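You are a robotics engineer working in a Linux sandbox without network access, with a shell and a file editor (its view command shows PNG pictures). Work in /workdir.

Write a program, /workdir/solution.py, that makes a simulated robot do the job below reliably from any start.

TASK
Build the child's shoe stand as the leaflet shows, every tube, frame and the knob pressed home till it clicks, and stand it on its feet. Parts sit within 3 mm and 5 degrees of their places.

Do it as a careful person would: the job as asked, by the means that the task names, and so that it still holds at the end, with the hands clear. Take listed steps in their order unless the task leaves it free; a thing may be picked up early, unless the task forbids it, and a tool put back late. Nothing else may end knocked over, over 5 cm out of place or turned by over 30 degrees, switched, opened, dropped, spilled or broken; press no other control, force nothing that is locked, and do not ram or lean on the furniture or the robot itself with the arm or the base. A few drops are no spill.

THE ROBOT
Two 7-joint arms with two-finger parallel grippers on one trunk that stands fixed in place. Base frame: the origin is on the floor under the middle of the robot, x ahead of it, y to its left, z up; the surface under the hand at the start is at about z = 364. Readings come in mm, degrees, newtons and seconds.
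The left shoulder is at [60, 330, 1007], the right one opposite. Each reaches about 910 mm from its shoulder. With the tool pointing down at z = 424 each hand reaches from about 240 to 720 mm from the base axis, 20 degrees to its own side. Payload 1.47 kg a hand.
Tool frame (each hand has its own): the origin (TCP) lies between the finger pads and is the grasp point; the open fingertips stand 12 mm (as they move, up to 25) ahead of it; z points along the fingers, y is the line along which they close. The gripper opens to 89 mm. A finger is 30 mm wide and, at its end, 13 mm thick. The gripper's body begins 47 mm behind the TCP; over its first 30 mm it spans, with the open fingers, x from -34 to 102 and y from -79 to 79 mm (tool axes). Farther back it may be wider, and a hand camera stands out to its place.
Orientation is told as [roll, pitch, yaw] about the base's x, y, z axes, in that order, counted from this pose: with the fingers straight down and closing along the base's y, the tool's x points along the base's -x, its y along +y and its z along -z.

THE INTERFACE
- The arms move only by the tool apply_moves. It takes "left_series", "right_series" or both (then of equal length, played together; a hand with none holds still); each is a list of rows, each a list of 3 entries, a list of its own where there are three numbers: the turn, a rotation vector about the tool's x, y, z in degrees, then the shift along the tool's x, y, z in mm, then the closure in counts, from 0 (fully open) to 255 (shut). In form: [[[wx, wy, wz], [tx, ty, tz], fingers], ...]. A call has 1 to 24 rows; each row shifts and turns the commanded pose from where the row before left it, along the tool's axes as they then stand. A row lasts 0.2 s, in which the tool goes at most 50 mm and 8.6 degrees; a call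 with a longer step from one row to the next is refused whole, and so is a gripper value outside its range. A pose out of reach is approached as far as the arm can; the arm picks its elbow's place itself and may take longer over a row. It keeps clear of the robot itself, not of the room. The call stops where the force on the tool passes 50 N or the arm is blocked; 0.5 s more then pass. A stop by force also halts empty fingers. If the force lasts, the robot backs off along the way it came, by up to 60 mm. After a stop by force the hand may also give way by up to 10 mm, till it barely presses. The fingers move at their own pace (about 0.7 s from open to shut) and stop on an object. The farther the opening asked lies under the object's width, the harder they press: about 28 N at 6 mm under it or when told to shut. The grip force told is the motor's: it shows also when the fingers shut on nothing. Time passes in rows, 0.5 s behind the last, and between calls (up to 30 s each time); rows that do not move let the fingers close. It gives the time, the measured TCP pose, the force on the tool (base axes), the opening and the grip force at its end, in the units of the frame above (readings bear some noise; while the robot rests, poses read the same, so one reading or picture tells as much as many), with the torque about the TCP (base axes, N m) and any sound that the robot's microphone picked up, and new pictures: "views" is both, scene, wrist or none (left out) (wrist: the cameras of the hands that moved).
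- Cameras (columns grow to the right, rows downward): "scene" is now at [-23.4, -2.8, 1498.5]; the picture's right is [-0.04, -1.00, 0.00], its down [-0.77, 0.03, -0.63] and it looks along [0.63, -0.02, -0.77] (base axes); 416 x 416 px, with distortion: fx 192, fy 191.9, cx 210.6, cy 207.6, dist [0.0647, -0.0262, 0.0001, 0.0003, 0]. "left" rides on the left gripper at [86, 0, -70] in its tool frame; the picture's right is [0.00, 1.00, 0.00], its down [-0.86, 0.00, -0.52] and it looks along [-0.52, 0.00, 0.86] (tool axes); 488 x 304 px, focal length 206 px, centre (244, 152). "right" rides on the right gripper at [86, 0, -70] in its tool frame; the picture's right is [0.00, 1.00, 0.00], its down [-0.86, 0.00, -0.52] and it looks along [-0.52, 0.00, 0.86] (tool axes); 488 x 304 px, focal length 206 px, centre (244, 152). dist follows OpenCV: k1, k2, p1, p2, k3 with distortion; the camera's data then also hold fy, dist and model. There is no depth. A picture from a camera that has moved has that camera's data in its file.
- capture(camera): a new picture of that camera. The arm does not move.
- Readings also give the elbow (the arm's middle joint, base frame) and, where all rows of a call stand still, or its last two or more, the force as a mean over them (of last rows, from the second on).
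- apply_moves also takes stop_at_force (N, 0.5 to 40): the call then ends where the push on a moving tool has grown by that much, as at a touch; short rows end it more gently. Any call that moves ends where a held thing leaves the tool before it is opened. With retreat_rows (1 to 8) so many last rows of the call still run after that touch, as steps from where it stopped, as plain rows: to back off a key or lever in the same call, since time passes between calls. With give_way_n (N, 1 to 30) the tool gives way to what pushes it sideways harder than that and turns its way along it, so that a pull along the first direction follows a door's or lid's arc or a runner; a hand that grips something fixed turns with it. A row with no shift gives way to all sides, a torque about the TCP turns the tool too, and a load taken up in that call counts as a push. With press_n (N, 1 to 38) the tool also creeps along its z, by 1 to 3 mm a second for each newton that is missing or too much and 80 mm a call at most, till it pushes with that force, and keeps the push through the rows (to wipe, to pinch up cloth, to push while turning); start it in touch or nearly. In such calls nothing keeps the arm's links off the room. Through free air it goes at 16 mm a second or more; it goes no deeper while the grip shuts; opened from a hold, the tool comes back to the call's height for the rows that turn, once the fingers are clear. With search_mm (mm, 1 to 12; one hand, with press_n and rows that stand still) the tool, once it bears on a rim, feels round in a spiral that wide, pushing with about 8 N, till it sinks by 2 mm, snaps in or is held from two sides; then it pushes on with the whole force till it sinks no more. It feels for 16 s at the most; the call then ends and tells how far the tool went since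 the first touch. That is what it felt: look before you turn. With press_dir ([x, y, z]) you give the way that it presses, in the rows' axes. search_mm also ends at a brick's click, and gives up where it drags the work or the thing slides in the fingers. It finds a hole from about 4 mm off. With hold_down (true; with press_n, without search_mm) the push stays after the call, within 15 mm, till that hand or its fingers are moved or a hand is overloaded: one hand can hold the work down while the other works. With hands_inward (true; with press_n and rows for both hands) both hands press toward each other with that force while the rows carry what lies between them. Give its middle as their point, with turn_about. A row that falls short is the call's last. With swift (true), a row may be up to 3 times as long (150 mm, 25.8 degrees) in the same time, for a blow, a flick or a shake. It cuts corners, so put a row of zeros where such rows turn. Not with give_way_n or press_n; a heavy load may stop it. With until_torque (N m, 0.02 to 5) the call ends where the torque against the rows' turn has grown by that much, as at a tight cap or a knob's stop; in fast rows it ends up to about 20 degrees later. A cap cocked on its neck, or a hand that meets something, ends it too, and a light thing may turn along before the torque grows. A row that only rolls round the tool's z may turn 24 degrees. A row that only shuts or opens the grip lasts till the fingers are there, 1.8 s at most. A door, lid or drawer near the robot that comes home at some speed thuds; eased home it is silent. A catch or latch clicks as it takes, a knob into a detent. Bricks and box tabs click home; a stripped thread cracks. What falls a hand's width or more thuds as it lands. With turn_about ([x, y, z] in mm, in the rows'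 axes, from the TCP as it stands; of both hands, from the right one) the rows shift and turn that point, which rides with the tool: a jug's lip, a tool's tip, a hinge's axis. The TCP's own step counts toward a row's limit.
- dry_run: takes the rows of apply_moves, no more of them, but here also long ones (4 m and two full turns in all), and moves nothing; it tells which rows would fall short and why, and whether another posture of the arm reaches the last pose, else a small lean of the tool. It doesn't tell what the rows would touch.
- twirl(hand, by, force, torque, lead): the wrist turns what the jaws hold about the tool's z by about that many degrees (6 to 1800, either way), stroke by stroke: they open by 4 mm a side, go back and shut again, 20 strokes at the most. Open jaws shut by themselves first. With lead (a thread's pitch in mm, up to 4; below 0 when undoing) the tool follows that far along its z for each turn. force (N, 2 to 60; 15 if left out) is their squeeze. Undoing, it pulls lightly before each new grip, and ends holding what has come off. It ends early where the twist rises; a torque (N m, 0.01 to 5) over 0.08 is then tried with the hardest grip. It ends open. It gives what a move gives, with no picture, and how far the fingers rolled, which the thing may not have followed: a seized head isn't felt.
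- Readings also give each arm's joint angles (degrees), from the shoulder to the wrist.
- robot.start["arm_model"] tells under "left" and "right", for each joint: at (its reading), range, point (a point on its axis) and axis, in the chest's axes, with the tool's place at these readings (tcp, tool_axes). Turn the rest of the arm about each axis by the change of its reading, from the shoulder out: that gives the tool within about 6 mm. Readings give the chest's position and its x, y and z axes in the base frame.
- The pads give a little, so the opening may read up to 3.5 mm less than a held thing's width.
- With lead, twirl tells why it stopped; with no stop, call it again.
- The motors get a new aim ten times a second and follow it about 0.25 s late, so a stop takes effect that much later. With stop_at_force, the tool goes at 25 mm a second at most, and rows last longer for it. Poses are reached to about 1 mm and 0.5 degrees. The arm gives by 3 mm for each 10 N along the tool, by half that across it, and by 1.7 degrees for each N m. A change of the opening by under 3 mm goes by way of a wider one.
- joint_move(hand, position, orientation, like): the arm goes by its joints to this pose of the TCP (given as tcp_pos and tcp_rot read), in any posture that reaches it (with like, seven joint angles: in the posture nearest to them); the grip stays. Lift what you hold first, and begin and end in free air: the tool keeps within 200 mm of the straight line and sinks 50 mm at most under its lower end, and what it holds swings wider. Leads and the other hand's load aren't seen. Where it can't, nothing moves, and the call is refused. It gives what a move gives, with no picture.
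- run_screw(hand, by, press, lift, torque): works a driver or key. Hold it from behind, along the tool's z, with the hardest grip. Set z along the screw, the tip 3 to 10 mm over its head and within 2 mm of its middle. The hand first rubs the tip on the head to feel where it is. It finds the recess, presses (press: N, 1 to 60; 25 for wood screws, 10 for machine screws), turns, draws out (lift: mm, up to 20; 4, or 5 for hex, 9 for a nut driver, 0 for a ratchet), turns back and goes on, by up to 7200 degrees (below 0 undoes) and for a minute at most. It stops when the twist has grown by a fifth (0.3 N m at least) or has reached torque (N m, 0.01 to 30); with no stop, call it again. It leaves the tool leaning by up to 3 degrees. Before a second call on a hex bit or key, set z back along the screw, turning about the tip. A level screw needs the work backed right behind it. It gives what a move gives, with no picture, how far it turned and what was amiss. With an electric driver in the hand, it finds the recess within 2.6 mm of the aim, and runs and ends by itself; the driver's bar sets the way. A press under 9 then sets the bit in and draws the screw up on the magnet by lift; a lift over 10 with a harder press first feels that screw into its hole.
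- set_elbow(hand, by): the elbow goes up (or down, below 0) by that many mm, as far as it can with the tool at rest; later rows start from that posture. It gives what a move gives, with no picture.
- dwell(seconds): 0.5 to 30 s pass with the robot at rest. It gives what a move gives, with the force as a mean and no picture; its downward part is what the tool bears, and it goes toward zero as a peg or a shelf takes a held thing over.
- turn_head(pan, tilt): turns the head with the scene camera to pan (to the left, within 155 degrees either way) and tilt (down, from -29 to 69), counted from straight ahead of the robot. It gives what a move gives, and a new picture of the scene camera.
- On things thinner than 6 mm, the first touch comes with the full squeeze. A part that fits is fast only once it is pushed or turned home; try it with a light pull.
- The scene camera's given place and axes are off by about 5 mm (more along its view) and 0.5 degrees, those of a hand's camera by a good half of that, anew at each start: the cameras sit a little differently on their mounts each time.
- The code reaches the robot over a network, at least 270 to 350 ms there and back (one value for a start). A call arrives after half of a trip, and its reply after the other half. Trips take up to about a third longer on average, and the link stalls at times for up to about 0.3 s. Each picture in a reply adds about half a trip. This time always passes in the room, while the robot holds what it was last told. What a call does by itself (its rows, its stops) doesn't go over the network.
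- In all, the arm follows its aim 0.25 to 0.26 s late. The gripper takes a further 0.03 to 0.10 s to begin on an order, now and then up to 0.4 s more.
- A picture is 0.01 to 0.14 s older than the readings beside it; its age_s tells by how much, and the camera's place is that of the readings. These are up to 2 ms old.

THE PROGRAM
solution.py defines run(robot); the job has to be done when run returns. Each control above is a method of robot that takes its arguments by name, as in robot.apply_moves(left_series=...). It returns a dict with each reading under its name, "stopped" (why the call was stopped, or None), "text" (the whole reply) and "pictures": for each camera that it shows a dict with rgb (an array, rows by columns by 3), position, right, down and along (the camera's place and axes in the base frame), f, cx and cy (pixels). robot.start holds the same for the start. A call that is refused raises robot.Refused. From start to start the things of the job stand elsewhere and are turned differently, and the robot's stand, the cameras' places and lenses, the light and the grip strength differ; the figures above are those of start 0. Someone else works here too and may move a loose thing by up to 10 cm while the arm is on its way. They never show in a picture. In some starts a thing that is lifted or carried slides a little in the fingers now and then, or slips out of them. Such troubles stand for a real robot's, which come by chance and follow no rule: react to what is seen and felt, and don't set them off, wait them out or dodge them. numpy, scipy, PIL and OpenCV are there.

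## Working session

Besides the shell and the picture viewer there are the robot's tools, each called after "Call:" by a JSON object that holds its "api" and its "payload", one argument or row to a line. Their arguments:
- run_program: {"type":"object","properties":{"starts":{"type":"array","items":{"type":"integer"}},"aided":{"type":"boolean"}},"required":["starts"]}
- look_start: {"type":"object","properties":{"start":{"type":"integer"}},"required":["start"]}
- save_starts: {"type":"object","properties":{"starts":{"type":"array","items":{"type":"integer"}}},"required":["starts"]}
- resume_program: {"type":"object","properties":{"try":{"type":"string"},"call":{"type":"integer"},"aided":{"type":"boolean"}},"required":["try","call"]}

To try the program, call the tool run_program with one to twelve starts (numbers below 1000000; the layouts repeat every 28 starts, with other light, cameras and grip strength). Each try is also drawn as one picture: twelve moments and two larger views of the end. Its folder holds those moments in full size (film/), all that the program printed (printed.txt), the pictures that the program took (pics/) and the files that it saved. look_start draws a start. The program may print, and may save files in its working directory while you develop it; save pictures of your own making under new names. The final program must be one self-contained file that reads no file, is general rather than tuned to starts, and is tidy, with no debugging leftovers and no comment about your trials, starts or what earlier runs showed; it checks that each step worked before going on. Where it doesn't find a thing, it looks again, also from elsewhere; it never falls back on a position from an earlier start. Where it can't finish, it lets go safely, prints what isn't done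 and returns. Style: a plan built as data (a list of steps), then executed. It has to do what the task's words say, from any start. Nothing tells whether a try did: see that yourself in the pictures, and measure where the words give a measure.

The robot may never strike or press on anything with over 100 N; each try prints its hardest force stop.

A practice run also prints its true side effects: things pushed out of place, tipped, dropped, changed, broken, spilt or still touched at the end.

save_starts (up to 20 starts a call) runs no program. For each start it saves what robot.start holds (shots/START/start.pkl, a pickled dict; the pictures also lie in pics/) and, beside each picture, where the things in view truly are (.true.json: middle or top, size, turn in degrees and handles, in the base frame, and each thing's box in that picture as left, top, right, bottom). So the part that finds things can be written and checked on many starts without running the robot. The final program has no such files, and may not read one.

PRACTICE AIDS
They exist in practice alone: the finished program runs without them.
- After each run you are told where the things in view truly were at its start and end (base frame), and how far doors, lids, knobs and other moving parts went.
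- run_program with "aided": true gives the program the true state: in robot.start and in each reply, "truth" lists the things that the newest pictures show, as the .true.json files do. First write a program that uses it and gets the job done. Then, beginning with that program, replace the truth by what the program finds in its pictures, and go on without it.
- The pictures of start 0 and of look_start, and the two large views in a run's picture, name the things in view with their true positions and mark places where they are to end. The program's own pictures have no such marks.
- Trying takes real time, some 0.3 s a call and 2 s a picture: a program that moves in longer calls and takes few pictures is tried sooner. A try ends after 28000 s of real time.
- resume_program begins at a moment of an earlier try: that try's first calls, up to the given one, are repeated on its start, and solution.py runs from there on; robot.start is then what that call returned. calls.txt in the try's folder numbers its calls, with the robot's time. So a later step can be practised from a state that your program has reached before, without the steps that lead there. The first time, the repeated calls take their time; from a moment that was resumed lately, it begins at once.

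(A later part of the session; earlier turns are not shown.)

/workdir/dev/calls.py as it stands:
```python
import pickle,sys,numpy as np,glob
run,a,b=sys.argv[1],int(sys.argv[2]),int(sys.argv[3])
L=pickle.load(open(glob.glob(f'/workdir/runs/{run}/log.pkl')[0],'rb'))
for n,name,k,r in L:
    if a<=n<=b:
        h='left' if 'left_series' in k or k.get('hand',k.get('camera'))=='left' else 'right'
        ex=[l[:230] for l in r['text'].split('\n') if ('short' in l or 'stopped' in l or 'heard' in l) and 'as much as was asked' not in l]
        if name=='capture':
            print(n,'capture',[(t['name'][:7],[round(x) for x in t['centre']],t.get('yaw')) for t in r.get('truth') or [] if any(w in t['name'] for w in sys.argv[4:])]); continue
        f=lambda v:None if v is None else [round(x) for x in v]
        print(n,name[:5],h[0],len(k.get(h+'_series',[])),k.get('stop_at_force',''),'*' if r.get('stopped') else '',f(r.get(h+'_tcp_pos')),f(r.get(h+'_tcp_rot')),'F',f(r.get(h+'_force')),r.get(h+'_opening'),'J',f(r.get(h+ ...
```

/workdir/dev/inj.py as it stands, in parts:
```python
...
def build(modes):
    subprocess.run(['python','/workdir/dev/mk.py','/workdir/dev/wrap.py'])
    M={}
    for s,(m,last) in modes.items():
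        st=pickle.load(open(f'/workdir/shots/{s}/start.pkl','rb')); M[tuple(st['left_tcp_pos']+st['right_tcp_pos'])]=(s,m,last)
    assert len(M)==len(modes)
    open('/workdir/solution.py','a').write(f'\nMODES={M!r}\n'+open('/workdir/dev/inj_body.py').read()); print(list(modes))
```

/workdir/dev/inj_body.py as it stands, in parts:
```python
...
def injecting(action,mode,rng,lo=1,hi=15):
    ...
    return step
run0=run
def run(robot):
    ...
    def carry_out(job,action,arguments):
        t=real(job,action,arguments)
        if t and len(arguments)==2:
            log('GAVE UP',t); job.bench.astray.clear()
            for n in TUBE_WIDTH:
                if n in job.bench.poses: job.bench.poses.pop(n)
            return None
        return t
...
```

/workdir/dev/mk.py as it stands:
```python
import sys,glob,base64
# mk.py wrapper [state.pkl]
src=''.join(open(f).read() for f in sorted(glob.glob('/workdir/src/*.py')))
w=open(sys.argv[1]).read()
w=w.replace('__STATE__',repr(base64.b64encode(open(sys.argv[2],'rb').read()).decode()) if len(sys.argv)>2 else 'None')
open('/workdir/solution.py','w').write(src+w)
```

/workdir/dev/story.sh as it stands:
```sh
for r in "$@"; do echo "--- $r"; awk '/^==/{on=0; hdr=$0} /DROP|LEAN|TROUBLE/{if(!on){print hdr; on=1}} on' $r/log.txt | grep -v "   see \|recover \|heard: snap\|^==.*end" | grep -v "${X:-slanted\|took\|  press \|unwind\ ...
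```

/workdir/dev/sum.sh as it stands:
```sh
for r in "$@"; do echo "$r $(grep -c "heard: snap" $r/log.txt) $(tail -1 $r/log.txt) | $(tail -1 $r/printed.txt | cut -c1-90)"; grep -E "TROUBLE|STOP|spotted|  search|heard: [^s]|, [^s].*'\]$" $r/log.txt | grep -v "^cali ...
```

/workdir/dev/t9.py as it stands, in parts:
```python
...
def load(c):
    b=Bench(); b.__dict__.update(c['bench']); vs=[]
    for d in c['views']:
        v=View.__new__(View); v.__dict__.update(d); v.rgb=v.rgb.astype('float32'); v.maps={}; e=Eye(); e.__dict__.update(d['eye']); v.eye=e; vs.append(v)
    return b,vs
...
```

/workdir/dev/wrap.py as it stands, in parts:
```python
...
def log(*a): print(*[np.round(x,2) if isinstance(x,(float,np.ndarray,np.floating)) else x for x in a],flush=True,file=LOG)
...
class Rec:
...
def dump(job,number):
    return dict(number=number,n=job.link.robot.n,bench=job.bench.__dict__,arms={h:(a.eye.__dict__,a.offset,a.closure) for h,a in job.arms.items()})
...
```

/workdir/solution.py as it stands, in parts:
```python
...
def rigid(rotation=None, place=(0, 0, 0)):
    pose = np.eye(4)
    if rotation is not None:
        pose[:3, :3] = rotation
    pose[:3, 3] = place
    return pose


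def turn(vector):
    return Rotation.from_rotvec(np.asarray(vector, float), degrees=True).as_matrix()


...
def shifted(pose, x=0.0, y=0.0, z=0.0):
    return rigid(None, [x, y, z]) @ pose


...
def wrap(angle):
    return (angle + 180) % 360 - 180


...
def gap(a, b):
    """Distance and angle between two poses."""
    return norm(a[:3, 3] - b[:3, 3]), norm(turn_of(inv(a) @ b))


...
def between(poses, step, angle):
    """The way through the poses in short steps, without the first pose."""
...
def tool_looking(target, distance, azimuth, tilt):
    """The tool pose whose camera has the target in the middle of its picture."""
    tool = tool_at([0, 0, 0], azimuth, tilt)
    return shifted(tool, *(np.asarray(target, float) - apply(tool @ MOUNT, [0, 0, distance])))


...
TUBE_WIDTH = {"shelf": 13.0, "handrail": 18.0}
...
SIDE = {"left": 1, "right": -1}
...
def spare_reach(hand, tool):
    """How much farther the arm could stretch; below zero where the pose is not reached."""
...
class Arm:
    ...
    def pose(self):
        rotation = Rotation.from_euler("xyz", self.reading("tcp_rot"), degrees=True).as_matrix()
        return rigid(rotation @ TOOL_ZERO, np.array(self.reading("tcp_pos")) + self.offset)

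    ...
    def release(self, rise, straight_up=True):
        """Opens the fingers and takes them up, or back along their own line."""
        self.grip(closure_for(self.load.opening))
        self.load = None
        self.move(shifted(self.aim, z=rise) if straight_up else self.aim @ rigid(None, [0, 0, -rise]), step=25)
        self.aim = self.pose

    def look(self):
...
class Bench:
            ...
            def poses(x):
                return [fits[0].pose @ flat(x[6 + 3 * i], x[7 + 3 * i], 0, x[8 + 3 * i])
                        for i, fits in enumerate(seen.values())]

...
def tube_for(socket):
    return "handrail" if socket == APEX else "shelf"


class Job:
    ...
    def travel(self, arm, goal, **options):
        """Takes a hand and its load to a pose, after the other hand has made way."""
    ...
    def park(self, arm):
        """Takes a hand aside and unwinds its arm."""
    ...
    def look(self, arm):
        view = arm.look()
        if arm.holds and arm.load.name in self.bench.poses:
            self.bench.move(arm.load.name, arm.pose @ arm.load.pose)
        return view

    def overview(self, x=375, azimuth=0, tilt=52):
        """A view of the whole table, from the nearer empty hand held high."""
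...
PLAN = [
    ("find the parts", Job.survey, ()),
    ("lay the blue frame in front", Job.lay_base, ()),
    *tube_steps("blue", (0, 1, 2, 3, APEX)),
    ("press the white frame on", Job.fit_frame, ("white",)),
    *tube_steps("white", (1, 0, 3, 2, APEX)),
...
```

Call:
{"api": "run_program", "payload": {
  "starts": [2817,2820,2824,2809,2802,2827,2810,2803,2814,2823,2808,2819],
  "aided": true
}}

```text
start 2817: the program ran to its end; ended at 674 s after 338 calls; force stops 0; side effects: none; picture: runs/024_start2817/film.png
truly, at the start (base frame, mm): blue side frame middle [722.0, 105.0, 750.0], turned -94.0 degrees; shelf tube middle [699.0, 298.0, 815.0], turned -97.0 degrees; shelf tube middle [705.0, 344.0, 815.0], turned -97.0 degrees; shelf tube middle [710.0, 391.0, 815.0], turned -97.0 degrees; shelf tube middle [716.0, 438.0, 815.0], turned -97.0 degrees; handrail tube middle [722.0, 484.0, 815.0], turned -97.0 degrees; white middle frame middle [887.0, 334.0, 755.0], turned -94.0 degrees; shelf tube middle [710.0, -81.0, 815.0], turned -90.0 degrees; shelf tube middle [710.0, -128.0, 815.0], turned -90.0 degrees; shelf tube middle [710.0, -175.0, 815.0], turned -90.0 degrees; shelf tube middle [710.0, -222.0, 815.0], turned -90.0 degrees; handrail tube middle [710.0, -269.0, 815.0], turned -90.0 degrees; red side frame middle [852.0, -145.0, 755.0], turned -94.0 degrees; hanging knob middle [664.0, -81.0, 782.0], turned 155.0 degrees; parts board middle [681.0, 395.0, 753.0], turned -97.0 degrees
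truly, at the end (base frame, mm): blue side frame middle [621.0, 84.0, 865.0], turned -83.0 degrees; shelf tube middle [682.0, 28.0, 785.0], turned -97.0 degrees; shelf tube middle [695.0, 123.0, 785.0], turned -97.0 degrees; shelf tube middle [682.0, 27.0, 900.0], turned -97.0 degrees; shelf tube middle [695.0, 122.0, 900.0], turned -97.0 degrees; handrail tube middle [689.0, 74.0, 975.0], turned -98.0 degrees; white middle frame middle [761.0, 65.0, 865.0], turned -69.0 degrees; shelf tube middle [840.0, 103.0, 785.0], turned -98.0 degrees; shelf tube middle [840.0, 103.0, 900.0], turned -98.0 degrees; shelf tube middle [827.0, 8.0, 900.0], turned -98.0 degrees; handrail tube middle [834.0, 55.0, 975.0], turned -98.0 degrees; red side frame middle [906.0, 45.0, 865.0], turned 16.0 degrees; hanging knob middle [924.0, 43.0, 975.0], turned -94.0 degrees; parts board middle [680.0, 395.0, 753.0], turned -97.0 degrees
The shoe stand is built and stands on its feet.

start 2820: the program ran to its end; ended at 559 s after 309 calls; force stops 0; side effects: none; picture: runs/024_start2820/film.png
truly, at the start (base frame, mm): blue side frame middle [655.0, 101.0, 750.0], turned -89.0 degrees; shelf tube middle [648.0, 276.0, 815.0], turned -90.0 degrees; shelf tube middle [648.0, 323.0, 815.0], turned -90.0 degrees; shelf tube middle [649.0, 370.0, 815.0], turned -90.0 degrees; shelf tube middle [649.0, 417.0, 815.0], turned -90.0 degrees; handrail tube middle [649.0, 464.0, 815.0], turned -90.0 degrees; white middle frame middle [784.0, 482.0, 755.0], turned -92.0 degrees; shelf tube middle [671.0, -77.0, 815.0], turned -91.0 degrees; shelf tube middle [671.0, -124.0, 815.0], turned -91.0 degrees; shelf tube middle [670.0, -171.0, 815.0], turned -91.0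 degrees; shelf tube middle [670.0, -218.0, 815.0], turned -91.0 degrees; handrail tube middle [670.0, -265.0, 815.0], turned -91.0 degrees; red side frame middle [808.0, -135.0, 755.0], turned -89.0 degrees; hanging knob middle [603.0, -143.0, 782.0], turned -24.0 degrees
truly, at the end (base frame, mm): blue side frame middle [562.0, 95.0, 865.0], turned 98.0 degrees; shelf tube middle [630.0, 47.0, 785.0], turned -90.0 degrees; shelf tube middle [630.0, 143.0, 785.0], turned -90.0 degrees; shelf tube middle [630.0, 47.0, 900.0], turned -90.0 degrees; shelf tube middle [630.0, 143.0, 900.0], turned -90.0 degrees; handrail tube middle [630.0, 95.0, 975.0], turned -90.0 degrees; white middle frame middle [703.0, 95.0, 865.0], turned 99.0 degrees; shelf tube middle [776.0, 143.0, 785.0], turned -90.0 degrees; shelf tube middle [776.0, 143.0, 900.0], turned -90.0 degrees; shelf tube middle [776.0, 47.0, 900.0], turned -90.0 degrees; handrail tube middle [776.0, 95.0, 975.0], turned -90.0 degrees; red side frame middle [848.0, 95.0, 865.0], turned -97.0 degrees; hanging knob middle [867.0, 94.0, 975.0], turned -90.0 degrees; parts board middle [618.0, 370.0, 753.0], turned -90.0 degrees
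The shoe stand is built and stands on its feet.

start 2824: the program ran to its end; ended at 695 s after 364 calls; force stops 0; side effects: none; picture: runs/024_start2824/film.png
truly, at the start (base frame, mm): blue side frame middle [663.0, 40.0, 750.0], turned -85.0 degrees; shelf tube middle [646.0, 242.0, 815.0], turned -86.0 degrees; shelf tube middle [643.0, 288.0, 815.0], turned -86.0 degrees; shelf tube middle [639.0, 335.0, 815.0], turned -86.0 degrees; shelf tube middle [636.0, 382.0, 815.0], turned -86.0 degrees; handrail tube middle [633.0, 429.0, 815.0], turned -86.0 degrees; white middle frame middle [830.0, 357.0, 755.0], turned 107.0 degrees; shelf tube middle [671.0, -135.0, 815.0], turned -91.0 degrees; shelf tube middle [671.0, -182.0, 815.0], turned -91.0 degrees; shelf tube middle [670.0, -229.0, 815.0], turned -91.0 degrees; shelf tube middle [670.0, -276.0, 815.0], turned -91.0 degrees; handrail tube middle [669.0, -323.0, 815.0], turned -91.0 degrees; red side frame middle [833.0, -185.0, 755.0], turned -85.0 degrees; hanging knob middle [601.0, -126.0, 782.0], turned 94.0 degrees
truly, at the end (base frame, mm): blue side frame middle [572.0, 46.0, 865.0], turned 159.0 degrees; shelf tube middle [632.0, -11.0, 785.0], turned -97.0 degrees; shelf tube middle [646.0, 84.0, 785.0], turned -98.0 degrees; shelf tube middle [632.0, -11.0, 900.0], turned -94.0 degrees; shelf tube middle [646.0, 84.0, 900.0], turned -98.0 degrees; handrail tube middle [639.0, 36.0, 975.0], turned -98.0 degrees; white middle frame middle [711.0, 26.0, 865.0], turned -122.0 degrees; shelf tube middle [791.0, 63.0, 785.0], turned 82.0 degrees; shelf tube middle [777.0, -32.0, 785.0], turned -98.0 degrees; shelf tube middle [791.0, 63.0, 900.0], turned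 -98.0 degrees; shelf tube middle [777.0, -32.0, 900.0], turned -98.0 degrees; handrail tube middle [784.0, 15.0, 975.0], turned -98.0 degrees; red side frame middle [856.0, 5.0, 865.0], turned 96.0 degrees; hanging knob middle [874.0, 2.0, 975.0], turned 82.0 degrees; parts board middle [609.0, 333.0, 753.0], turned -86.0 degrees
The shoe stand is built and stands on its feet.

start 2809: the program ran to its end; ended at 628 s after 331 calls; force stops 0; side effects: none; picture: runs/024_start2809/film.png
truly, at the start (base frame, mm): blue side frame middle [691.0, -96.0, 750.0], turned -88.0 degrees; shelf tube middle [658.0, 83.0, 815.0], turned -91.0 degrees; shelf tube middle [659.0, 130.0, 815.0], turned -91.0 degrees; shelf tube middle [660.0, 177.0, 815.0], turned -91.0 degrees; shelf tube middle [661.0, 224.0, 815.0], turned -91.0 degrees; handrail tube middle [662.0, 271.0, 815.0], turned -91.0 degrees; white middle frame middle [830.0, 150.0, 755.0], turned -88.0 degrees; shelf tube middle [673.0, -270.0, 815.0], turned -92.0 degrees; shelf tube middle [671.0, -317.0, 815.0], turned -92.0 degrees; shelf tube middle [669.0, -364.0, 815.0], turned -92.0 degrees; shelf tube middle [668.0, -411.0, 815.0], turned -92.0 degrees; handrail tube middle [666.0, -458.0, 815.0], turned -92.0 degrees; red side frame middle [847.0, -330.0, 755.0], turned -88.0 degrees; hanging knob middle [621.0, -302.0, 782.0], turned -141.0 degrees
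truly, at the end (base frame, mm): blue side frame middle [570.0, -79.0, 865.0], turned -144.0 degrees; shelf tube middle [638.0, -128.0, 785.0], turned 89.0 degrees; shelf tube middle [638.0, -32.0, 785.0], turned -89.0 degrees; shelf tube middle [638.0, -128.0, 900.0], turned 90.0 degrees; shelf tube middle [638.0, -32.0, 900.0], turned 88.0 degrees; handrail tube middle [638.0, -80.0, 975.0], turned -90.0 degrees; white middle frame middle [711.0, -80.0, 865.0], turned -107.0 degrees; shelf tube middle [785.0, -32.0, 785.0], turned -90.0 degrees; shelf tube middle [784.0, -128.0, 785.0], turned -90.0 degrees; shelf tube middle [785.0, -32.0, 900.0], turned -90.0 degrees; handrail tube middle [784.0, -80.0, 975.0], turned -90.0 degrees; red side frame middle [857.0, -80.0, 865.0], turned 93.0 degrees; hanging knob middle [876.0, -80.0, 975.0], turned -90.0 degrees; parts board middle [639.0, -365.0, 753.0], turned -92.0 degrees
The shoe stand is built and stands on its feet.

start 2802: the program ran to its end; ended at 527 s after 272 calls; force stops 0; side effects: none; picture: runs/024_start2802/film.png
truly, at the start (base frame, mm): blue side frame middle [695.0, -86.0, 750.0], turned -91.0 degrees; shelf tube middle [639.0, 90.0, 815.0], turned -85.0 degrees; shelf tube middle [635.0, 136.0, 815.0], turned -85.0 degrees; shelf tube middle [632.0, 183.0, 815.0], turned -85.0 degrees; shelf tube middle [628.0, 230.0, 815.0], turned -85.0 degrees; handrail tube middle [624.0, 277.0, 815.0], turned -85.0 degrees; white middle frame middle [848.0, 151.0, 755.0], turned -91.0 degrees; shelf tube middle [654.0, -268.0, 815.0], turned -85.0 degrees; shelf tube middle [658.0, -315.0, 815.0], turned -85.0 degrees; shelf tube middle [662.0, -362.0, 815.0],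 turned -85.0 degrees; shelf tube middle [665.0, -408.0, 815.0], turned -85.0 degrees; handrail tube middle [669.0, -455.0, 815.0], turned -85.0 degrees; red side frame middle [837.0, -329.0, 755.0], turned -91.0 degrees; hanging knob middle [617.0, -301.0, 782.0], turned 140.0 degrees
truly, at the end (base frame, mm): blue side frame middle [573.0, -75.0, 865.0], turned 74.0 degrees; shelf tube middle [640.0, -123.0, 785.0], turned 88.0 degrees; shelf tube middle [641.0, -27.0, 785.0], turned -88.0 degrees; shelf tube middle [640.0, -123.0, 900.0], turned 89.0 degrees; shelf tube middle [641.0, -27.0, 900.0], turned 87.0 degrees; handrail tube middle [641.0, -75.0, 975.0], turned -90.0 degrees; white middle frame middle [714.0, -76.0, 865.0], turned 57.0 degrees; shelf tube middle [787.0, -28.0, 785.0], turned -90.0 degrees; shelf tube middle [787.0, -124.0, 785.0], turned -90.0 degrees; shelf tube middle [787.0, -28.0, 900.0], turned -90.0 degrees; shelf tube middle [787.0, -124.0, 900.0], turned -90.0 degrees; handrail tube middle [787.0, -76.0, 975.0], turned -90.0 degrees; red side frame middle [860.0, -76.0, 865.0], turned -14.0 degrees; hanging knob middle [878.0, -77.0, 975.0], turned 89.0 degrees; parts board middle [632.0, -364.0, 753.0], turned -85.0 degrees
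The shoe stand is built and stands on its feet.

start 2827: the program ran to its end; ended at 820 s after 426 calls; force stops 0; side effects: none; picture: runs/024_start2827/film.png
truly, at the start (base frame, mm): blue side frame middle [705.0, -78.0, 750.0], turned -88.0 degrees; shelf tube middle [660.0, 97.0, 815.0], turned -88.0 degrees; shelf tube middle [658.0, 144.0, 815.0], turned -88.0 degrees; shelf tube middle [656.0, 191.0, 815.0], turned -88.0 degrees; shelf tube middle [655.0, 238.0, 815.0], turned -88.0 degrees; handrail tube middle [653.0, 285.0, 815.0], turned -88.0 degrees; white middle frame middle [846.0, 167.0, 755.0], turned -88.0 degrees; shelf tube middle [663.0, -275.0, 815.0], turned -88.0 degrees; shelf tube middle [664.0, -322.0, 815.0], turned -88.0 degrees; shelf tube middle [665.0, -368.0, 815.0], turned -88.0 degrees; shelf tube middle [666.0, -415.0, 815.0], turned -88.0 degrees; handrail tube middle [668.0, -462.0, 815.0], turned -88.0 degrees; red side frame middle [859.0, -313.0, 755.0], turned -88.0 degrees; hanging knob middle [620.0, -452.0, 782.0], turned -12.0 degrees
truly, at the end (base frame, mm): blue side frame middle [575.0, -45.0, 865.0], turned 78.0 degrees; shelf tube middle [644.0, -92.0, 785.0], turned 85.0 degrees; shelf tube middle [642.0, 4.0, 785.0], turned -88.0 degrees; shelf tube middle [644.0, -92.0, 900.0], turned 91.0 degrees; shelf tube middle [643.0, 4.0, 900.0], turned -87.0 degrees; handrail tube middle [643.0, -43.0, 975.0], turned -89.0 degrees; white middle frame middle [716.0, -43.0, 865.0], turned 70.0 degrees; shelf tube middle [789.0, 6.0, 785.0], turned -93.0 degrees; shelf tube middle [790.0, -90.0, 785.0], turned -89.0 degrees; shelf tube middle [789.0, 7.0, 900.0], turned -89.0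 degrees; shelf tube middle [790.0, -89.0, 900.0], turned 91.0 degrees; handrail tube middle [789.0, -41.0, 975.0], turned -89.0 degrees; red side frame middle [862.0, -40.0, 865.0], turned -50.0 degrees; hanging knob middle [881.0, -40.0, 975.0], turned 91.0 degrees; parts board middle [635.0, -369.0, 753.0], turned -88.0 degrees
The shoe stand is built and stands on its feet.

start 2810: the program ran to its end; ended at 596 s after 317 calls; force stops 0; side effects: none; picture: runs/024_start2810/film.png
truly, at the start (base frame, mm): blue side frame middle [660.0, 5.0, 750.0], turned -90.0 degrees; shelf tube middle [651.0, 186.0, 815.0], turned -94.0 degrees; shelf tube middle [654.0, 233.0, 815.0], turned -94.0 degrees; shelf tube middle [657.0, 280.0, 815.0], turned -94.0 degrees; shelf tube middle [660.0, 327.0, 815.0], turned -94.0 degrees; handrail tube middle [663.0, 374.0, 815.0], turned -94.0 degrees; white middle frame middle [835.0, 283.0, 755.0], turned 86.0 degrees; shelf tube middle [677.0, -175.0, 815.0], turned -92.0 degrees; shelf tube middle [675.0, -222.0, 815.0], turned -92.0 degrees; shelf tube middle [674.0, -269.0, 815.0], turned -92.0 degrees; shelf tube middle [672.0, -316.0, 815.0], turned -92.0 degrees; handrail tube middle [671.0, -363.0, 815.0], turned -92.0 degrees; red side frame middle [808.0, -235.0, 755.0], turned -90.0 degrees; hanging knob middle [632.0, -333.0, 782.0], turned 56.0 degrees
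truly, at the end (base frame, mm): blue side frame middle [565.0, 8.0, 865.0], turned -74.0 degrees; shelf tube middle [633.0, -40.0, 785.0], turned -89.0 degrees; shelf tube middle [633.0, 56.0, 785.0], turned -89.0 degrees; shelf tube middle [633.0, -40.0, 900.0], turned 87.0 degrees; shelf tube middle [633.0, 56.0, 900.0], turned -89.0 degrees; handrail tube middle [633.0, 8.0, 975.0], turned -90.0 degrees; white middle frame middle [706.0, 8.0, 865.0], turned -50.0 degrees; shelf tube middle [779.0, -39.0, 785.0], turned -90.0 degrees; shelf tube middle [779.0, 56.0, 900.0], turned -90.0 degrees; shelf tube middle [779.0, -40.0, 900.0], turned -90.0 degrees; handrail tube middle [779.0, 8.0, 975.0], turned -90.0 degrees; red side frame middle [852.0, 9.0, 865.0], turned 17.0 degrees; hanging knob middle [870.0, 9.0, 975.0], turned 90.0 degrees; parts board middle [627.0, 282.0, 753.0], turned -93.0 degrees; parts board middle [644.0, -268.0, 753.0], turned -92.0 degrees
The shoe stand is built and stands on its feet.

start 2803: the program ran to its end; ended at 571 s after 302 calls; force stops 0; side effects: none; picture: runs/024_start2803/film.png
truly, at the start (base frame, mm): blue side frame middle [685.0, -9.0, 750.0], turned -3.0 degrees; shelf tube middle [626.0, 188.0, 815.0], turned -100.0 degrees; shelf tube middle [634.0, 234.0, 815.0], turned -100.0 degrees; shelf tube middle [643.0, 280.0, 815.0], turned -100.0 degrees; shelf tube middle [651.0, 326.0, 815.0], turned -100.0 degrees; handrail tube middle [660.0, 373.0, 815.0], turned -100.0 degrees; white middle frame middle [808.0, 245.0, 755.0], turned -90.0 degrees; shelf tube middle [669.0, -185.0, 815.0], turned -92.0 degrees; shelf tube middle [668.0, -232.0, 815.0], turned -92.0 degrees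; shelf tube middle [666.0, -279.0, 815.0], turned -92.0 degrees; shelf tube middle [664.0, -326.0, 815.0], turned -92.0 degrees; handrail tube middle [662.0, -372.0, 815.0], turned -92.0 degrees; red side frame middle [857.0, -258.0, 755.0], turned -106.0 degrees; hanging knob middle [600.0, -192.0, 782.0], turned -137.0 degrees
truly, at the end (base frame, mm): blue side frame middle [555.0, 1.0, 865.0], turned -74.0 degrees; shelf tube middle [623.0, -47.0, 785.0], turned -88.0 degrees; shelf tube middle [623.0, 49.0, 785.0], turned -90.0 degrees; shelf tube middle [623.0, -47.0, 900.0], turned 88.0 degrees; shelf tube middle [623.0, 49.0, 900.0], turned -89.0 degrees; handrail tube middle [623.0, 1.0, 975.0], turned -90.0 degrees; white middle frame middle [696.0, 1.0, 865.0], turned -21.0 degrees; shelf tube middle [770.0, -47.0, 785.0], turned -90.0 degrees; shelf tube middle [770.0, 49.0, 900.0], turned -90.0 degrees; shelf tube middle [770.0, -47.0, 900.0], turned -90.0 degrees; handrail tube middle [770.0, 1.0, 975.0], turned -90.0 degrees; red side frame middle [842.0, 1.0, 865.0], turned 13.0 degrees; hanging knob middle [861.0, 1.0, 975.0], turned -90.0 degrees; parts board middle [613.0, 286.0, 753.0], turned -100.0 degrees; parts board middle [636.0, -277.0, 753.0], turned -92.0 degrees
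The shoe stand is built and stands on its feet.

start 2814: the program ran to its end; ended at 555 s after 293 calls; force stops 0; side effects: none; picture: runs/024_start2814/film.png
truly, at the start (base frame, mm): blue side frame middle [681.0, -8.0, 750.0], turned 176.0 degrees; shelf tube middle [664.0, 198.0, 815.0], turned -89.0 degrees; shelf tube middle [663.0, 245.0, 815.0], turned -89.0 degrees; shelf tube middle [662.0, 292.0, 815.0], turned -89.0 degrees; shelf tube middle [660.0, 339.0, 815.0], turned -89.0 degrees; handrail tube middle [659.0, 386.0, 815.0], turned -89.0 degrees; white middle frame middle [859.0, 272.0, 755.0], turned 89.0 degrees; shelf tube middle [671.0, -194.0, 815.0], turned -87.0 degrees; shelf tube middle [673.0, -241.0, 815.0], turned -87.0 degrees; shelf tube middle [675.0, -288.0, 815.0], turned -87.0 degrees; shelf tube middle [678.0, -335.0, 815.0], turned -87.0 degrees; handrail tube middle [680.0, -382.0, 815.0], turned -87.0 degrees; red side frame middle [823.0, -270.0, 755.0], turned 92.0 degrees; hanging knob middle [598.0, -202.0, 782.0], turned -22.0 degrees; parts board middle [632.0, 291.0, 753.0], turned -89.0 degrees
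truly, at the end (base frame, mm): blue side frame middle [570.0, -3.0, 865.0], turned 76.0 degrees; shelf tube middle [638.0, -51.0, 785.0], turned -87.0 degrees; shelf tube middle [637.0, 45.0, 785.0], turned -89.0 degrees; shelf tube middle [638.0, -50.0, 900.0], turned 88.0 degrees; shelf tube middle [637.0, 46.0, 900.0], turned -89.0 degrees; handrail tube middle [638.0, -2.0, 975.0], turned -89.0 degrees; white middle frame middle [711.0, -2.0, 865.0], turned -42.0 degrees; shelf tube middle [783.0, 47.0, 785.0], turned -92.0 degrees; shelf tube middle [784.0, -49.0, 785.0], turned -89.0 degrees; shelf tube middle [784.0, 47.0, 900.0], turned -89.0 degrees; shelf tube middle [784.0, -49.0, 900.0], turned -89.0 degrees; handrail tube middle [784.0, -1.0, 975.0], turned -90.0 degrees; red side frame middle [857.0, -1.0, 865.0], turned -26.0 degrees; hanging knob middle [875.0, -1.0, 975.0], turned -90.0 degrees; parts board middle [631.0, 291.0, 753.0], turned -88.0 degrees; parts board middle [646.0, -290.0, 753.0], turned -87.0 degrees
The shoe stand is built and stands on its feet.

start 2823: the program ran to its end; ended at 589 s after 304 calls; force stops 0; side effects: none; picture: runs/024_start2823/film.png
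truly, at the start (base frame, mm): blue side frame middle [660.0, -95.0, 750.0], turned -90.0 degrees; shelf tube middle [628.0, 83.0, 815.0], turned -106.0 degrees; shelf tube middle [641.0, 129.0, 815.0], turned -106.0 degrees; shelf tube middle [653.0, 174.0, 815.0], turned -106.0 degrees; shelf tube middle [666.0, 219.0, 815.0], turned -106.0 degrees; handrail tube middle [679.0, 264.0, 815.0], turned -106.0 degrees; white middle frame middle [840.0, 244.0, 755.0], turned 83.0 degrees; shelf tube middle [678.0, -274.0, 815.0], turned -92.0 degrees; shelf tube middle [676.0, -321.0, 815.0], turned -92.0 degrees; shelf tube middle [674.0, -368.0, 815.0], turned -92.0 degrees; shelf tube middle [673.0, -415.0, 815.0], turned -92.0 degrees; handrail tube middle [671.0, -462.0, 815.0], turned -92.0 degrees; red side frame middle [808.0, -335.0, 755.0], turned -90.0 degrees; hanging knob middle [604.0, -339.0, 782.0], turned -90.0 degrees
truly, at the end (base frame, mm): blue side frame middle [568.0, -59.0, 865.0], turned 103.0 degrees; shelf tube middle [636.0, -108.0, 785.0], turned 89.0 degrees; shelf tube middle [636.0, -12.0, 785.0], turned -90.0 degrees; shelf tube middle [636.0, -108.0, 900.0], turned 90.0 degrees; shelf tube middle [636.0, -12.0, 900.0], turned -84.0 degrees; handrail tube middle [636.0, -59.0, 975.0], turned -90.0 degrees; white middle frame middle [709.0, -60.0, 865.0], turned -98.0 degrees; shelf tube middle [782.0, -12.0, 785.0], turned -90.0 degrees; shelf tube middle [782.0, -108.0, 785.0], turned -90.0 degrees; shelf tube middle [782.0, -12.0, 900.0], turned -90.0 degrees; shelf tube middle [782.0, -108.0, 900.0], turned -90.0 degrees; handrail tube middle [782.0, -60.0, 975.0], turned -90.0 degrees; red side frame middle [855.0, -60.0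, 865.0], turned 97.0 degrees; hanging knob middle [873.0, -60.0, 975.0], turned -90.0 degrees; parts board middle [644.0, -367.0, 753.0], turned -92.0 degrees
The shoe stand is built and stands on its feet.

start 2808: the program ran to its end; ended at 562 s after 295 calls; force stops 0; side effects: none; picture: runs/024_start2808/film.png
truly, at the start (base frame, mm): blue side frame middle [617.0, 24.0, 750.0], turned 88.0 degrees; shelf tube middle [624.0, 200.0, 815.0], turned -98.0 degrees; shelf tube middle [630.0, 247.0, 815.0], turned -98.0 degrees; shelf tube middle [637.0, 293.0, 815.0], turned -98.0 degrees; shelf tube middle [644.0, 340.0, 815.0], turned -98.0 degrees; handrail tube middle [651.0, 386.0, 815.0], turned -98.0 degrees; white middle frame middle [840.0, 191.0, 755.0], turned 97.0 degrees; shelf tube middle [660.0, -168.0, 815.0], turned -85.0 degrees; shelf tube middle [664.0, -215.0, 815.0], turned -85.0 degrees; shelf tube middle [668.0, -262.0, 815.0], turned -85.0 degrees; shelf tube middle [672.0, -309.0, 815.0], turned -85.0 degrees; handrail tube middle [676.0, -355.0, 815.0], turned -85.0 degrees; red side frame middle [808.0, -235.0, 755.0], turned -90.0 degrees; hanging knob middle [628.0, -258.0, 782.0], turned -179.0 degrees
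truly, at the end (base frame, mm): blue side frame middle [569.0, -29.0, 865.0], turned -86.0 degrees; shelf tube middle [643.0, -67.0, 785.0], turned 97.0 degrees; shelf tube middle [631.0, 28.0, 785.0], turned 97.0 degrees; shelf tube middle [643.0, -67.0, 900.0], turned 97.0 degrees; shelf tube middle [631.0, 28.0, 900.0], turned 97.0 degrees; handrail tube middle [637.0, -20.0, 975.0], turned -82.0 degrees; white middle frame middle [709.0, -10.0, 865.0], turned -91.0 degrees; shelf tube middle [775.0, 47.0, 785.0], turned -82.0 degrees; shelf tube middle [788.0, -48.0, 785.0], turned -82.0 degrees; shelf tube middle [775.0, 47.0, 900.0], turned -82.0 degrees; shelf tube middle [788.0, -48.0, 900.0], turned -82.0 degrees; handrail tube middle [782.0, 0.0, 975.0], turned -82.0 degrees; red side frame middle [854.0, 9.0, 865.0], turned 103.0 degrees; hanging knob middle [872.0, 12.0, 975.0], turned -82.0 degrees; parts board middle [607.0, 298.0, 753.0], turned -98.0 degrees; parts board middle [638.0, -265.0, 753.0], turned -85.0 degrees
The shoe stand is built and stands on its feet.

start 2819: the program ran to its end; ended at 587 s after 313 calls; force stops 0; side effects: none; picture: runs/024_start2819/film.png
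truly, at the start (base frame, mm): blue side frame middle [641.0, 8.0, 750.0], turned -91.0 degrees; shelf tube middle [647.0, 186.0, 815.0], turned -85.0 degrees; shelf tube middle [642.0, 233.0, 815.0], turned -85.0 degrees; shelf tube middle [638.0, 279.0, 815.0], turned -85.0 degrees; shelf tube middle [633.0, 326.0, 815.0], turned -85.0 degrees; handrail tube middle [629.0, 373.0, 815.0], turned -85.0 degrees; white middle frame middle [792.0, 246.0, 755.0], turned -91.0 degrees; shelf tube middle [660.0, -181.0, 815.0], turned -90.0 degrees; shelf tube middle [660.0, -228.0, 815.0], turned -90.0 degrees; shelf tube middle [660.0, -275.0, 815.0], turned -90.0 degrees; shelf tube middle [660.0, -322.0, 815.0], turned -90.0 degrees; handrail tube middle [660.0, -369.0, 815.0], turned -90.0 degrees; red side frame middle [811.0, -331.0, 755.0], turned -79.0 degrees; hanging knob middle [586.0, -290.0, 782.0], turned -65.0 degrees
truly, at the end (base frame, mm): blue side frame middle [572.0, -10.0, 865.0], turned 81.0 degrees; shelf tube middle [640.0, -59.0, 785.0], turned 88.0 degrees; shelf tube middle [641.0, 37.0, 785.0], turned -90.0 degrees; shelf tube middle [640.0, -59.0, 900.0], turned 88.0 degrees; shelf tube middle [641.0, 37.0, 900.0], turned -90.0 degrees; handrail tube middle [640.0, -11.0, 975.0], turned -90.0 degrees; white middle frame middle [713.0, -11.0, 865.0], turned -79.0 degrees; shelf tube middle [787.0, 36.0, 785.0], turned -94.0 degrees; shelf tube middle [787.0, 36.0, 900.0], turned -90.0 degrees; shelf tube middle [786.0, -60.0, 900.0], turned -90.0 degrees; handrail tube middle [787.0, -12.0, 975.0], turned -90.0 degrees; red side frame middle [859.0, -13.0, 865.0], turned 66.0 degrees; parts board middle [608.0, 277.0, 753.0], turned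 -85.0 degrees; parts board middle [630.0, -276.0, 753.0], turned -90.0 degrees
The shoe stand is built and stands on its feet.
```

```bash
cd /workdir; cp -r src bak/src_024; W=150 N=7 bash dev/sum.sh runs/024*; W=140 bash dev/story.sh runs/024_start2827 runs/024_start2824 | awk '/^---/{n=0} n++<14'
```

```text
runs/024_start2802 13 end 272 565 | The shoe stand is built and stands on its feet.
runs/024_start2803 13 end 302 634 | The shoe stand is built and stands on its feet.
runs/024_start2808 13 end 295 565 | The shoe stand is built and stands on its feet.
runs/024_start2809 13 end 331 675 | The shoe stand is built and stands on its feet.
runs/024_start2810 13 end 317 671 | The shoe stand is built and stands on its feet.
         spotted blue 283 0.88 [ -4.5  -65.95  -0.98]
runs/024_start2814 13 end 293 579 | The shoe stand is built and stands on its feet.
runs/024_start2817 13 end 338 735 | The shoe stand is built and stands on its feet.
         # 135 STOP stopped in row 8 (left hand): the held thing left the tool; the commanded pose is now the measured one
      TROUBLE 135 the white frame slipped from the fingers
        search [ 5.32  2.12 -0.58] [-3.   2.5  8.1] 0 
runs/024_start2819 13 end 313 653 | The shoe stand is built and stands on its feet.
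         # 126 STOP stopped in row 3 (left hand): it sank and bears again, or is held from two sides; the commanded pose is now the measured one
        search [ 4.12 -2.97  0.07] [-0.1 -0.1  0.2] 1  it sank and bears again, or is
runs/024_start2820 13 end 309 602 | The shoe stand is built and stands on its feet.
runs/024_start2823 13 end 304 621 | The shoe stand is built and stands on its feet.
runs/024_start2824 13 end 364 793 | The shoe stand is built and stands on its feet.
      TROUBLE 138 the white frame is not as it should be in the fingers
         # 140 STOP stopped in row 1 (left hand): the held thing left the tool; the commanded pose is now the measured one
      TROUBLE 174 the white frame slipped from the fingers
runs/024_start2827 13 end 426 811 | The shoe stand is built and stands on its feet.
         # 90 STOP stopped in row 15 (left hand): the held thing left the tool; the commanded pose is now the measured one
      TROUBLE 90 a shelf tube slipped from the fingers
         # 256 ['heard: thud']
         # 256 STOP stopped in row 11 (right hand): the held thing left the tool; the commanded pose is now the measured one
      TROUBLE 256 a shelf tube slipped from the fingers
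      TROUBLE 351 the red frame is not as it should be in the fingers
         # 353 STOP stopped in row 1 (right hand): the held thing left the tool; the commanded pose is now the measured one
--- runs/024_start2827
== 4 press an upper shelf tube into the blue frame call 81 t 172.7 192
TROUBLE 90 a shelf tube slipped from the fingers
 find shelf [652.2 53.1 742.5] [695.6 -33.12 751.23 47.05 80.11 -69.26] 253 0.84
 pickup right (30, 0, 15) 29.0 at [664 -95 759] off [-1 1 -1] lean 83/80 at [665 -96 758] off [-1 2 0] lean 81/80
 handover 12.8 12.6 [-0.21 -1.1 0.13 0.31 -0.01 -0.04] [ 1.6 -0.5 -0.3] [-16.9, -9.1, 34.3, 121.4, 98.0, 44.7, -108.6] [8.7, 15.8, 8.5, 70.8
== 11 press the other upper shelf tube into the white frame call 247 t 482.6 493
TROUBLE 256 a shelf tube slipped from the fingers
 find shelf [ 657.98 -253.3 742.5 ] [567.83 -91.22 746.5 128.86 90. 0. ] 179 0.86
 pickup right (54, 0, 15) 29.0 at [ 524 -146 746] off [0 3 0] lean 90/90 at [ 524 -146 748] off [ 0 2 -2] lean 89/90
 handover 12.7 12.8 [-0.29 -1.46 -0.16 0.36 0.05 -0. ] [1.7 1.9 0.8] [4.6, -5.6, 17.3, 111.4, 63.8, 39.6, -78.7] [4.4, 14.7, 10.9, 74.9, 44.
== 13 press the red frame on call 325 t 622.2 641
TROUBLE 351 the red frame is not as it should be in the fingers
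 # 353 STOP stopped in row 1 (right hand): the held thing left the tool; the commanded pose is now the measured one
--- runs/024_start2824
== 7 press the white frame on call 126 t 236.3 247
TROUBLE 138 the white frame is not as it should be in the fingers
 # 140 STOP stopped in row 1 (left hand): the held thing left the tool; the commanded pose is now the measured one
 find white [828.23 358.24 740. ] [820.6 362.83 740. 0. 0. 104.74] 1267 0.98
 plan left [35. 0.13 29.55] 270.0 15.0 4 [679.13 40.03 876. 0. -0. 178.5 ]
 find white [820.6 362.83 740. ] [803.02 312.8 740. 0. 0. 104.87] 1285 0.97
 plan left [35. 0.03 28.73] 270.0 10.0 5 [679.13 40.03 876. 0. -0. 178.5 ]
TROUBLE 174 the white frame slipped from the fingers
 find white [815.98 335.53 740. ] [801.11 323.05 740. 0. 0. 102.62] 1297 0.98
 plan left [35. 0.03 28.73] 270.0 10.0 4 [679.13 40.03 876. 0. -0. 178.5 ]
```

View /workdir/runs/024_start2817/film.png

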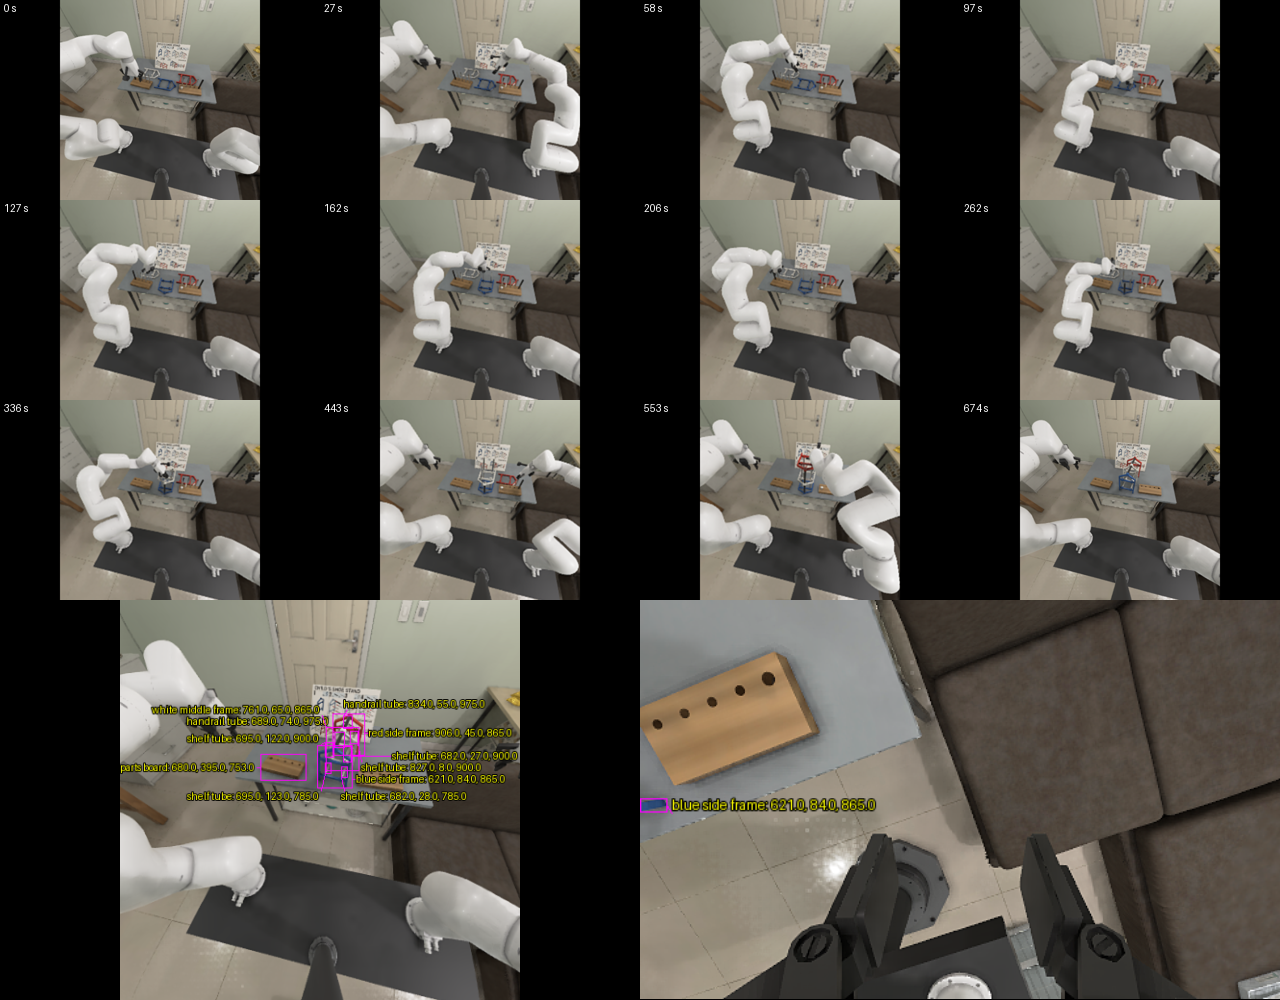

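```bash
cd /workdir && python dev/calls.py 024_start2824 133 140 white | cut -c1-150; python dev/calls.py 024_start2824 169 174 white | cut -c1-150; python dev/calls.py 024_start2817 131 136 white | cut -c1-150; python dev/calls.py 024_start2827 346 354 red | cut -c1-150;  python dev/calls.py 023_start700052 137 142 white | cut -c1-150; grep -h "search" -B3 -A6 runs/024_start2817/log.txt | cut -c1-110
```

```text
133 capture [('white m', [830, 357, 755], 107.0)]
134 apply l 1   [820, 391, 813] [0, 15, -164] F [-1, -1, 0] 31.6 J [-6, 62, 5, 52, -10, 52, 17]
135 apply l 9 4  [820, 392, 772] [0, 15, -164] F [-1, 0, -1] 31.6 J [-6, 65, 5, 52, -10, 48, 17]
136 apply l 1   [820, 392, 772] [0, 15, -164] F [0, -1, 0] 11.8 J [-6, 65, 5, 52, -10, 48, 17]
137 apply l 4   [819, 391, 850] [0, 15, -164] F [0, 0, 0] 13.7 J [-6, 59, 5, 51, -9, 56, 16]
138 capture [('white m', [822, 362, 758], 105.0)]
139 capture [('white m', [821, 363, 755], 105.0)]
140 apply l 4  * [819, 391, 850] [0, 15, -164] F [0, 0, 0] 0.1 J [-6, 59, 5, 51, -9, 56, 16] stopped in row 1 (left hand): the held thing left the too
169 dry_r l 3   None None F None None J None
170 apply l 7   [795, 346, 815] [0, 10, -165] F [0, 1, 1] 32.3 J [-2, 58, 3, 57, -6, 56, 17]
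171 capture [('white m', [804, 312, 755], 105.0)]
172 apply l 10 4  [795, 346, 770] [0, 10, -165] F [0, 0, 0] 32.3 J [-2, 61, 3, 58, -6, 51, 17]
173 apply l 1   [795, 346, 771] [0, 10, -165] F [0, -1, 0] 11.8 J [-2, 61, 3, 58, -6, 51, 17]
174 apply l 4   [795, 346, 847] [0, 10, -165] F [0, 0, 0] 0.0 J [-2, 56, 3, 56, -6, 59, 17]
131 apply l 1   [879, 299, 818] [0, 40, 176] F [0, -1, 0] 31.5 J [-5, 62, 10, 65, -14, 14, 5]
132 apply l 1   [880, 299, 819] [0, 40, 176] F [-1, 0, 0] 31.5 J [-4, 62, 9, 65, -15, 14, 6]
133 apply l 10 4  [877, 298, 772] [0, 40, 176] F [0, -1, 0] 31.5 J [-3, 67, 8, 63, -15, 10, 6]
134 apply l 1   [877, 298, 773] [0, 40, 176] F [0, 0, 0] 12.2 J [-3, 67, 8, 63, -15, 10, 6]
135 apply l 9  * [879, 300, 888] [0, 40, 176] F [0, 0, 0] 0.0 J [-5, 55, 10, 66, -13, 19, 5] stopped in row 8 (left hand): the held thing left the too
136 capture [('white m', [888, 333, 755], -94.0)]
346 apply r 15   [737, -288, 815] [0, 35, -89] F [0, 0, -1] 32.5 J [-33, 68, 51, 62, -12, 67, -92]
347 capture [('red sid', [815, -299, 755], -89.0)]
348 apply r 10 4  [738, -288, 770] [0, 35, -88] F [0, 0, 0] 32.5 J [-32, 72, 49, 61, -13, 64, -94]
349 apply r 1   [738, -288, 771] [0, 35, -88] F [0, -1, 0] 11.9 J [-32, 72, 49, 61, -13, 64, -94]
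350 apply r 4   [738, -288, 847] [0, 35, -88] F [0, 0, 0] 15.1 J [-33, 65, 51, 60, -11, 70, -92]
351 capture [('red sid', [804, -297, 755], -84.0)]
352 capture [('red sid', [804, -297, 755], -84.0)]
353 apply r 4  * [737, -288, 847] [0, 35, -88] F [1, 1, 0] 0.0 J [-33, 65, 51, 60, -10, 70, -92] stopped in row 1 (right hand): the held thing left th
354 apply r 1   [737, -288, 847] [0, 35, -88] F [0, 1, 1] 32.0 J [-33, 65, 51, 60, -10, 70, -92]
137 apply l 1   [820, 391, 815] [0, 20, -163] F [0, 0, 0] 32.4 J [-8, 57, 8, 63, -16, 42, 22]
138 apply l 1   [820, 391, 815] [0, 20, -164] F [1, 1, 0] 32.4 J [-9, 57, 8, 63, -16, 42, 21]
139 apply l 9 4  [820, 389, 774] [0, 20, -164] F [0, 0, 0] 32.4 J [-8, 61, 8, 63, -16, 38, 22]
140 apply l 1   [820, 389, 774] [0, 20, -164] F [0, 0, 0] 11.8 J [-8, 61, 7, 63, -16, 38, 22]
141 apply l 9   [818, 389, 945] [0, 20, -164] F [0, 1, 0] 0.0 J [-8, 49, 9, 55, -13, 57, 18] heard: thud
142 capture [('white m', [829, 355, 755], 106.0)]
  took knob 27.8 [-0.97  1.34  0.35  0.02  0.2  -0.06]
   see red 367 0.74 [ 0.14 -1.6   0.1 ]
  press 10 [-0.48  0.12  8.22] [ 0.5 -0.1 -1.4] 27.1 0
  search [ 5.32  2.12 -0.58] [-3.   2.5  8.1] 0 
   see red 366 0.75 [-2.58  9.45 -5.1 ]
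   see red 381 0.78 [-0.32  0.08  0.03]
  press 10 [0.18 0.34 0.21] [-0.4  0.4  1.3] 27.1 0
   # 314 ['heard: snap']
  press 20 [-0.52  0.64 -1.19] [-0.8  0.9  1.1] 27.1 1
== 15 stand it on its feet call 316 t 621.0 692
```

```bash
cd /workdir && cat > dev/drop2.py <<'E'

import random
exec(__INJ__)
def run1(robot):
    rec=Rec(robot); job=Job(rec); seed=int(sum(abs(x) for x in robot.start['left_tcp_pos']+robot.start['right_tcp_pos'])*10); rng=random.Random(seed+__SEED__)
    OUT=[]; b=job.bench
    try:
        for text,action,args in PLAN[:8]:
            if carry_out(job,action,args): return
        real_go=Arm.go; policy=[0]
        def go(arm,*t,**k):
            if policy[0] and arm.load and arm.load.name in TUBE_WIDTH and gap(arm.aim,t[-1])[0]>120:
                way=between([arm.aim,*t],30,6); n=len(way); new=[]
                for i,p in enumerate(way):
                    th=min(policy[0],7*(i+1),7*(n-1-i))
                    while th>0 and spare_reach(arm.name,rigid(turn([0,th,0])@p[:3,:3],p[:3,3]))<5: th-=2
                    new.append(rigid(turn([0,max(th,0),0])@p[:3,:3],p[:3,3]))
                return real_go(arm,*new,**k)
            return real_go(arm,*t,**k)
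        Arm.go=go
        def trial(action,args,name,hi):
            n0=rec.n
            try: injecting(action,'d',rng,2,hi)(job,*args)
            except Trouble as e: log('TROUBLE',rec.n,e)
            at=[a.pose[:3,3] for a in job.arms.values() if a.load]
            for a in job.arms.values():
                if a.load: a.release(60)
                job.park(a)
            b.astray.clear(); job.overview(); T=list(rec.log[-1][3].get('truth') or rec.log[-2][3].get('truth') or [])
            views=[]
            for h,y in (('right',-150),('left',150)):
                job.travel(job.arms[h],tool_looking([720,y,740],430,-SIDE[h]*25,42)); job.arms[h].look(); T+=rec.log[-1][3]['truth']
            job.park(job.arms['left'])
            OUT.append(dict(name=name,policy=policy[0],n0=n0,n1=rec.n,truth=T,bench=pickle.loads(pickle.dumps(b.__dict__)),args=args))
        for s in (1,0,3,2,4):
            policy[0]=rng.choice(__POL__); trial(Job.fit_tube,('white',s),tube_for(s),14)
        policy[0]=0
        red=b.poses['red']; b.poses['red']=shifted(b.poses['blue'],z=282); b.built.append('red')
        trial(Job.fit_knob,(),'knob',16)
    finally:
        pickle.dump(rec.log,open('log.pkl','wb')); pickle.dump(OUT,open('out.pkl','wb'))
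run=run1
E
cat > dev/mkdrop.py <<'E'
import subprocess,sys
subprocess.run(['python','/workdir/dev/mk.py','/workdir/dev/wrap.py'])
inj=open('/workdir/dev/inj_body.py').read().split('run0=run')[0]
open('/workdir/solution.py','a').write(open('/workdir/dev/drop2.py').read().replace('__INJ__',repr(inj)).replace('__SEED__',sys.argv[1]).replace('__POL__',sys.argv[2]))
E
python dev/mkdrop.py 1 "(0,0,21)"; python -m py_compile solution.py
```

```text
(no output)
```

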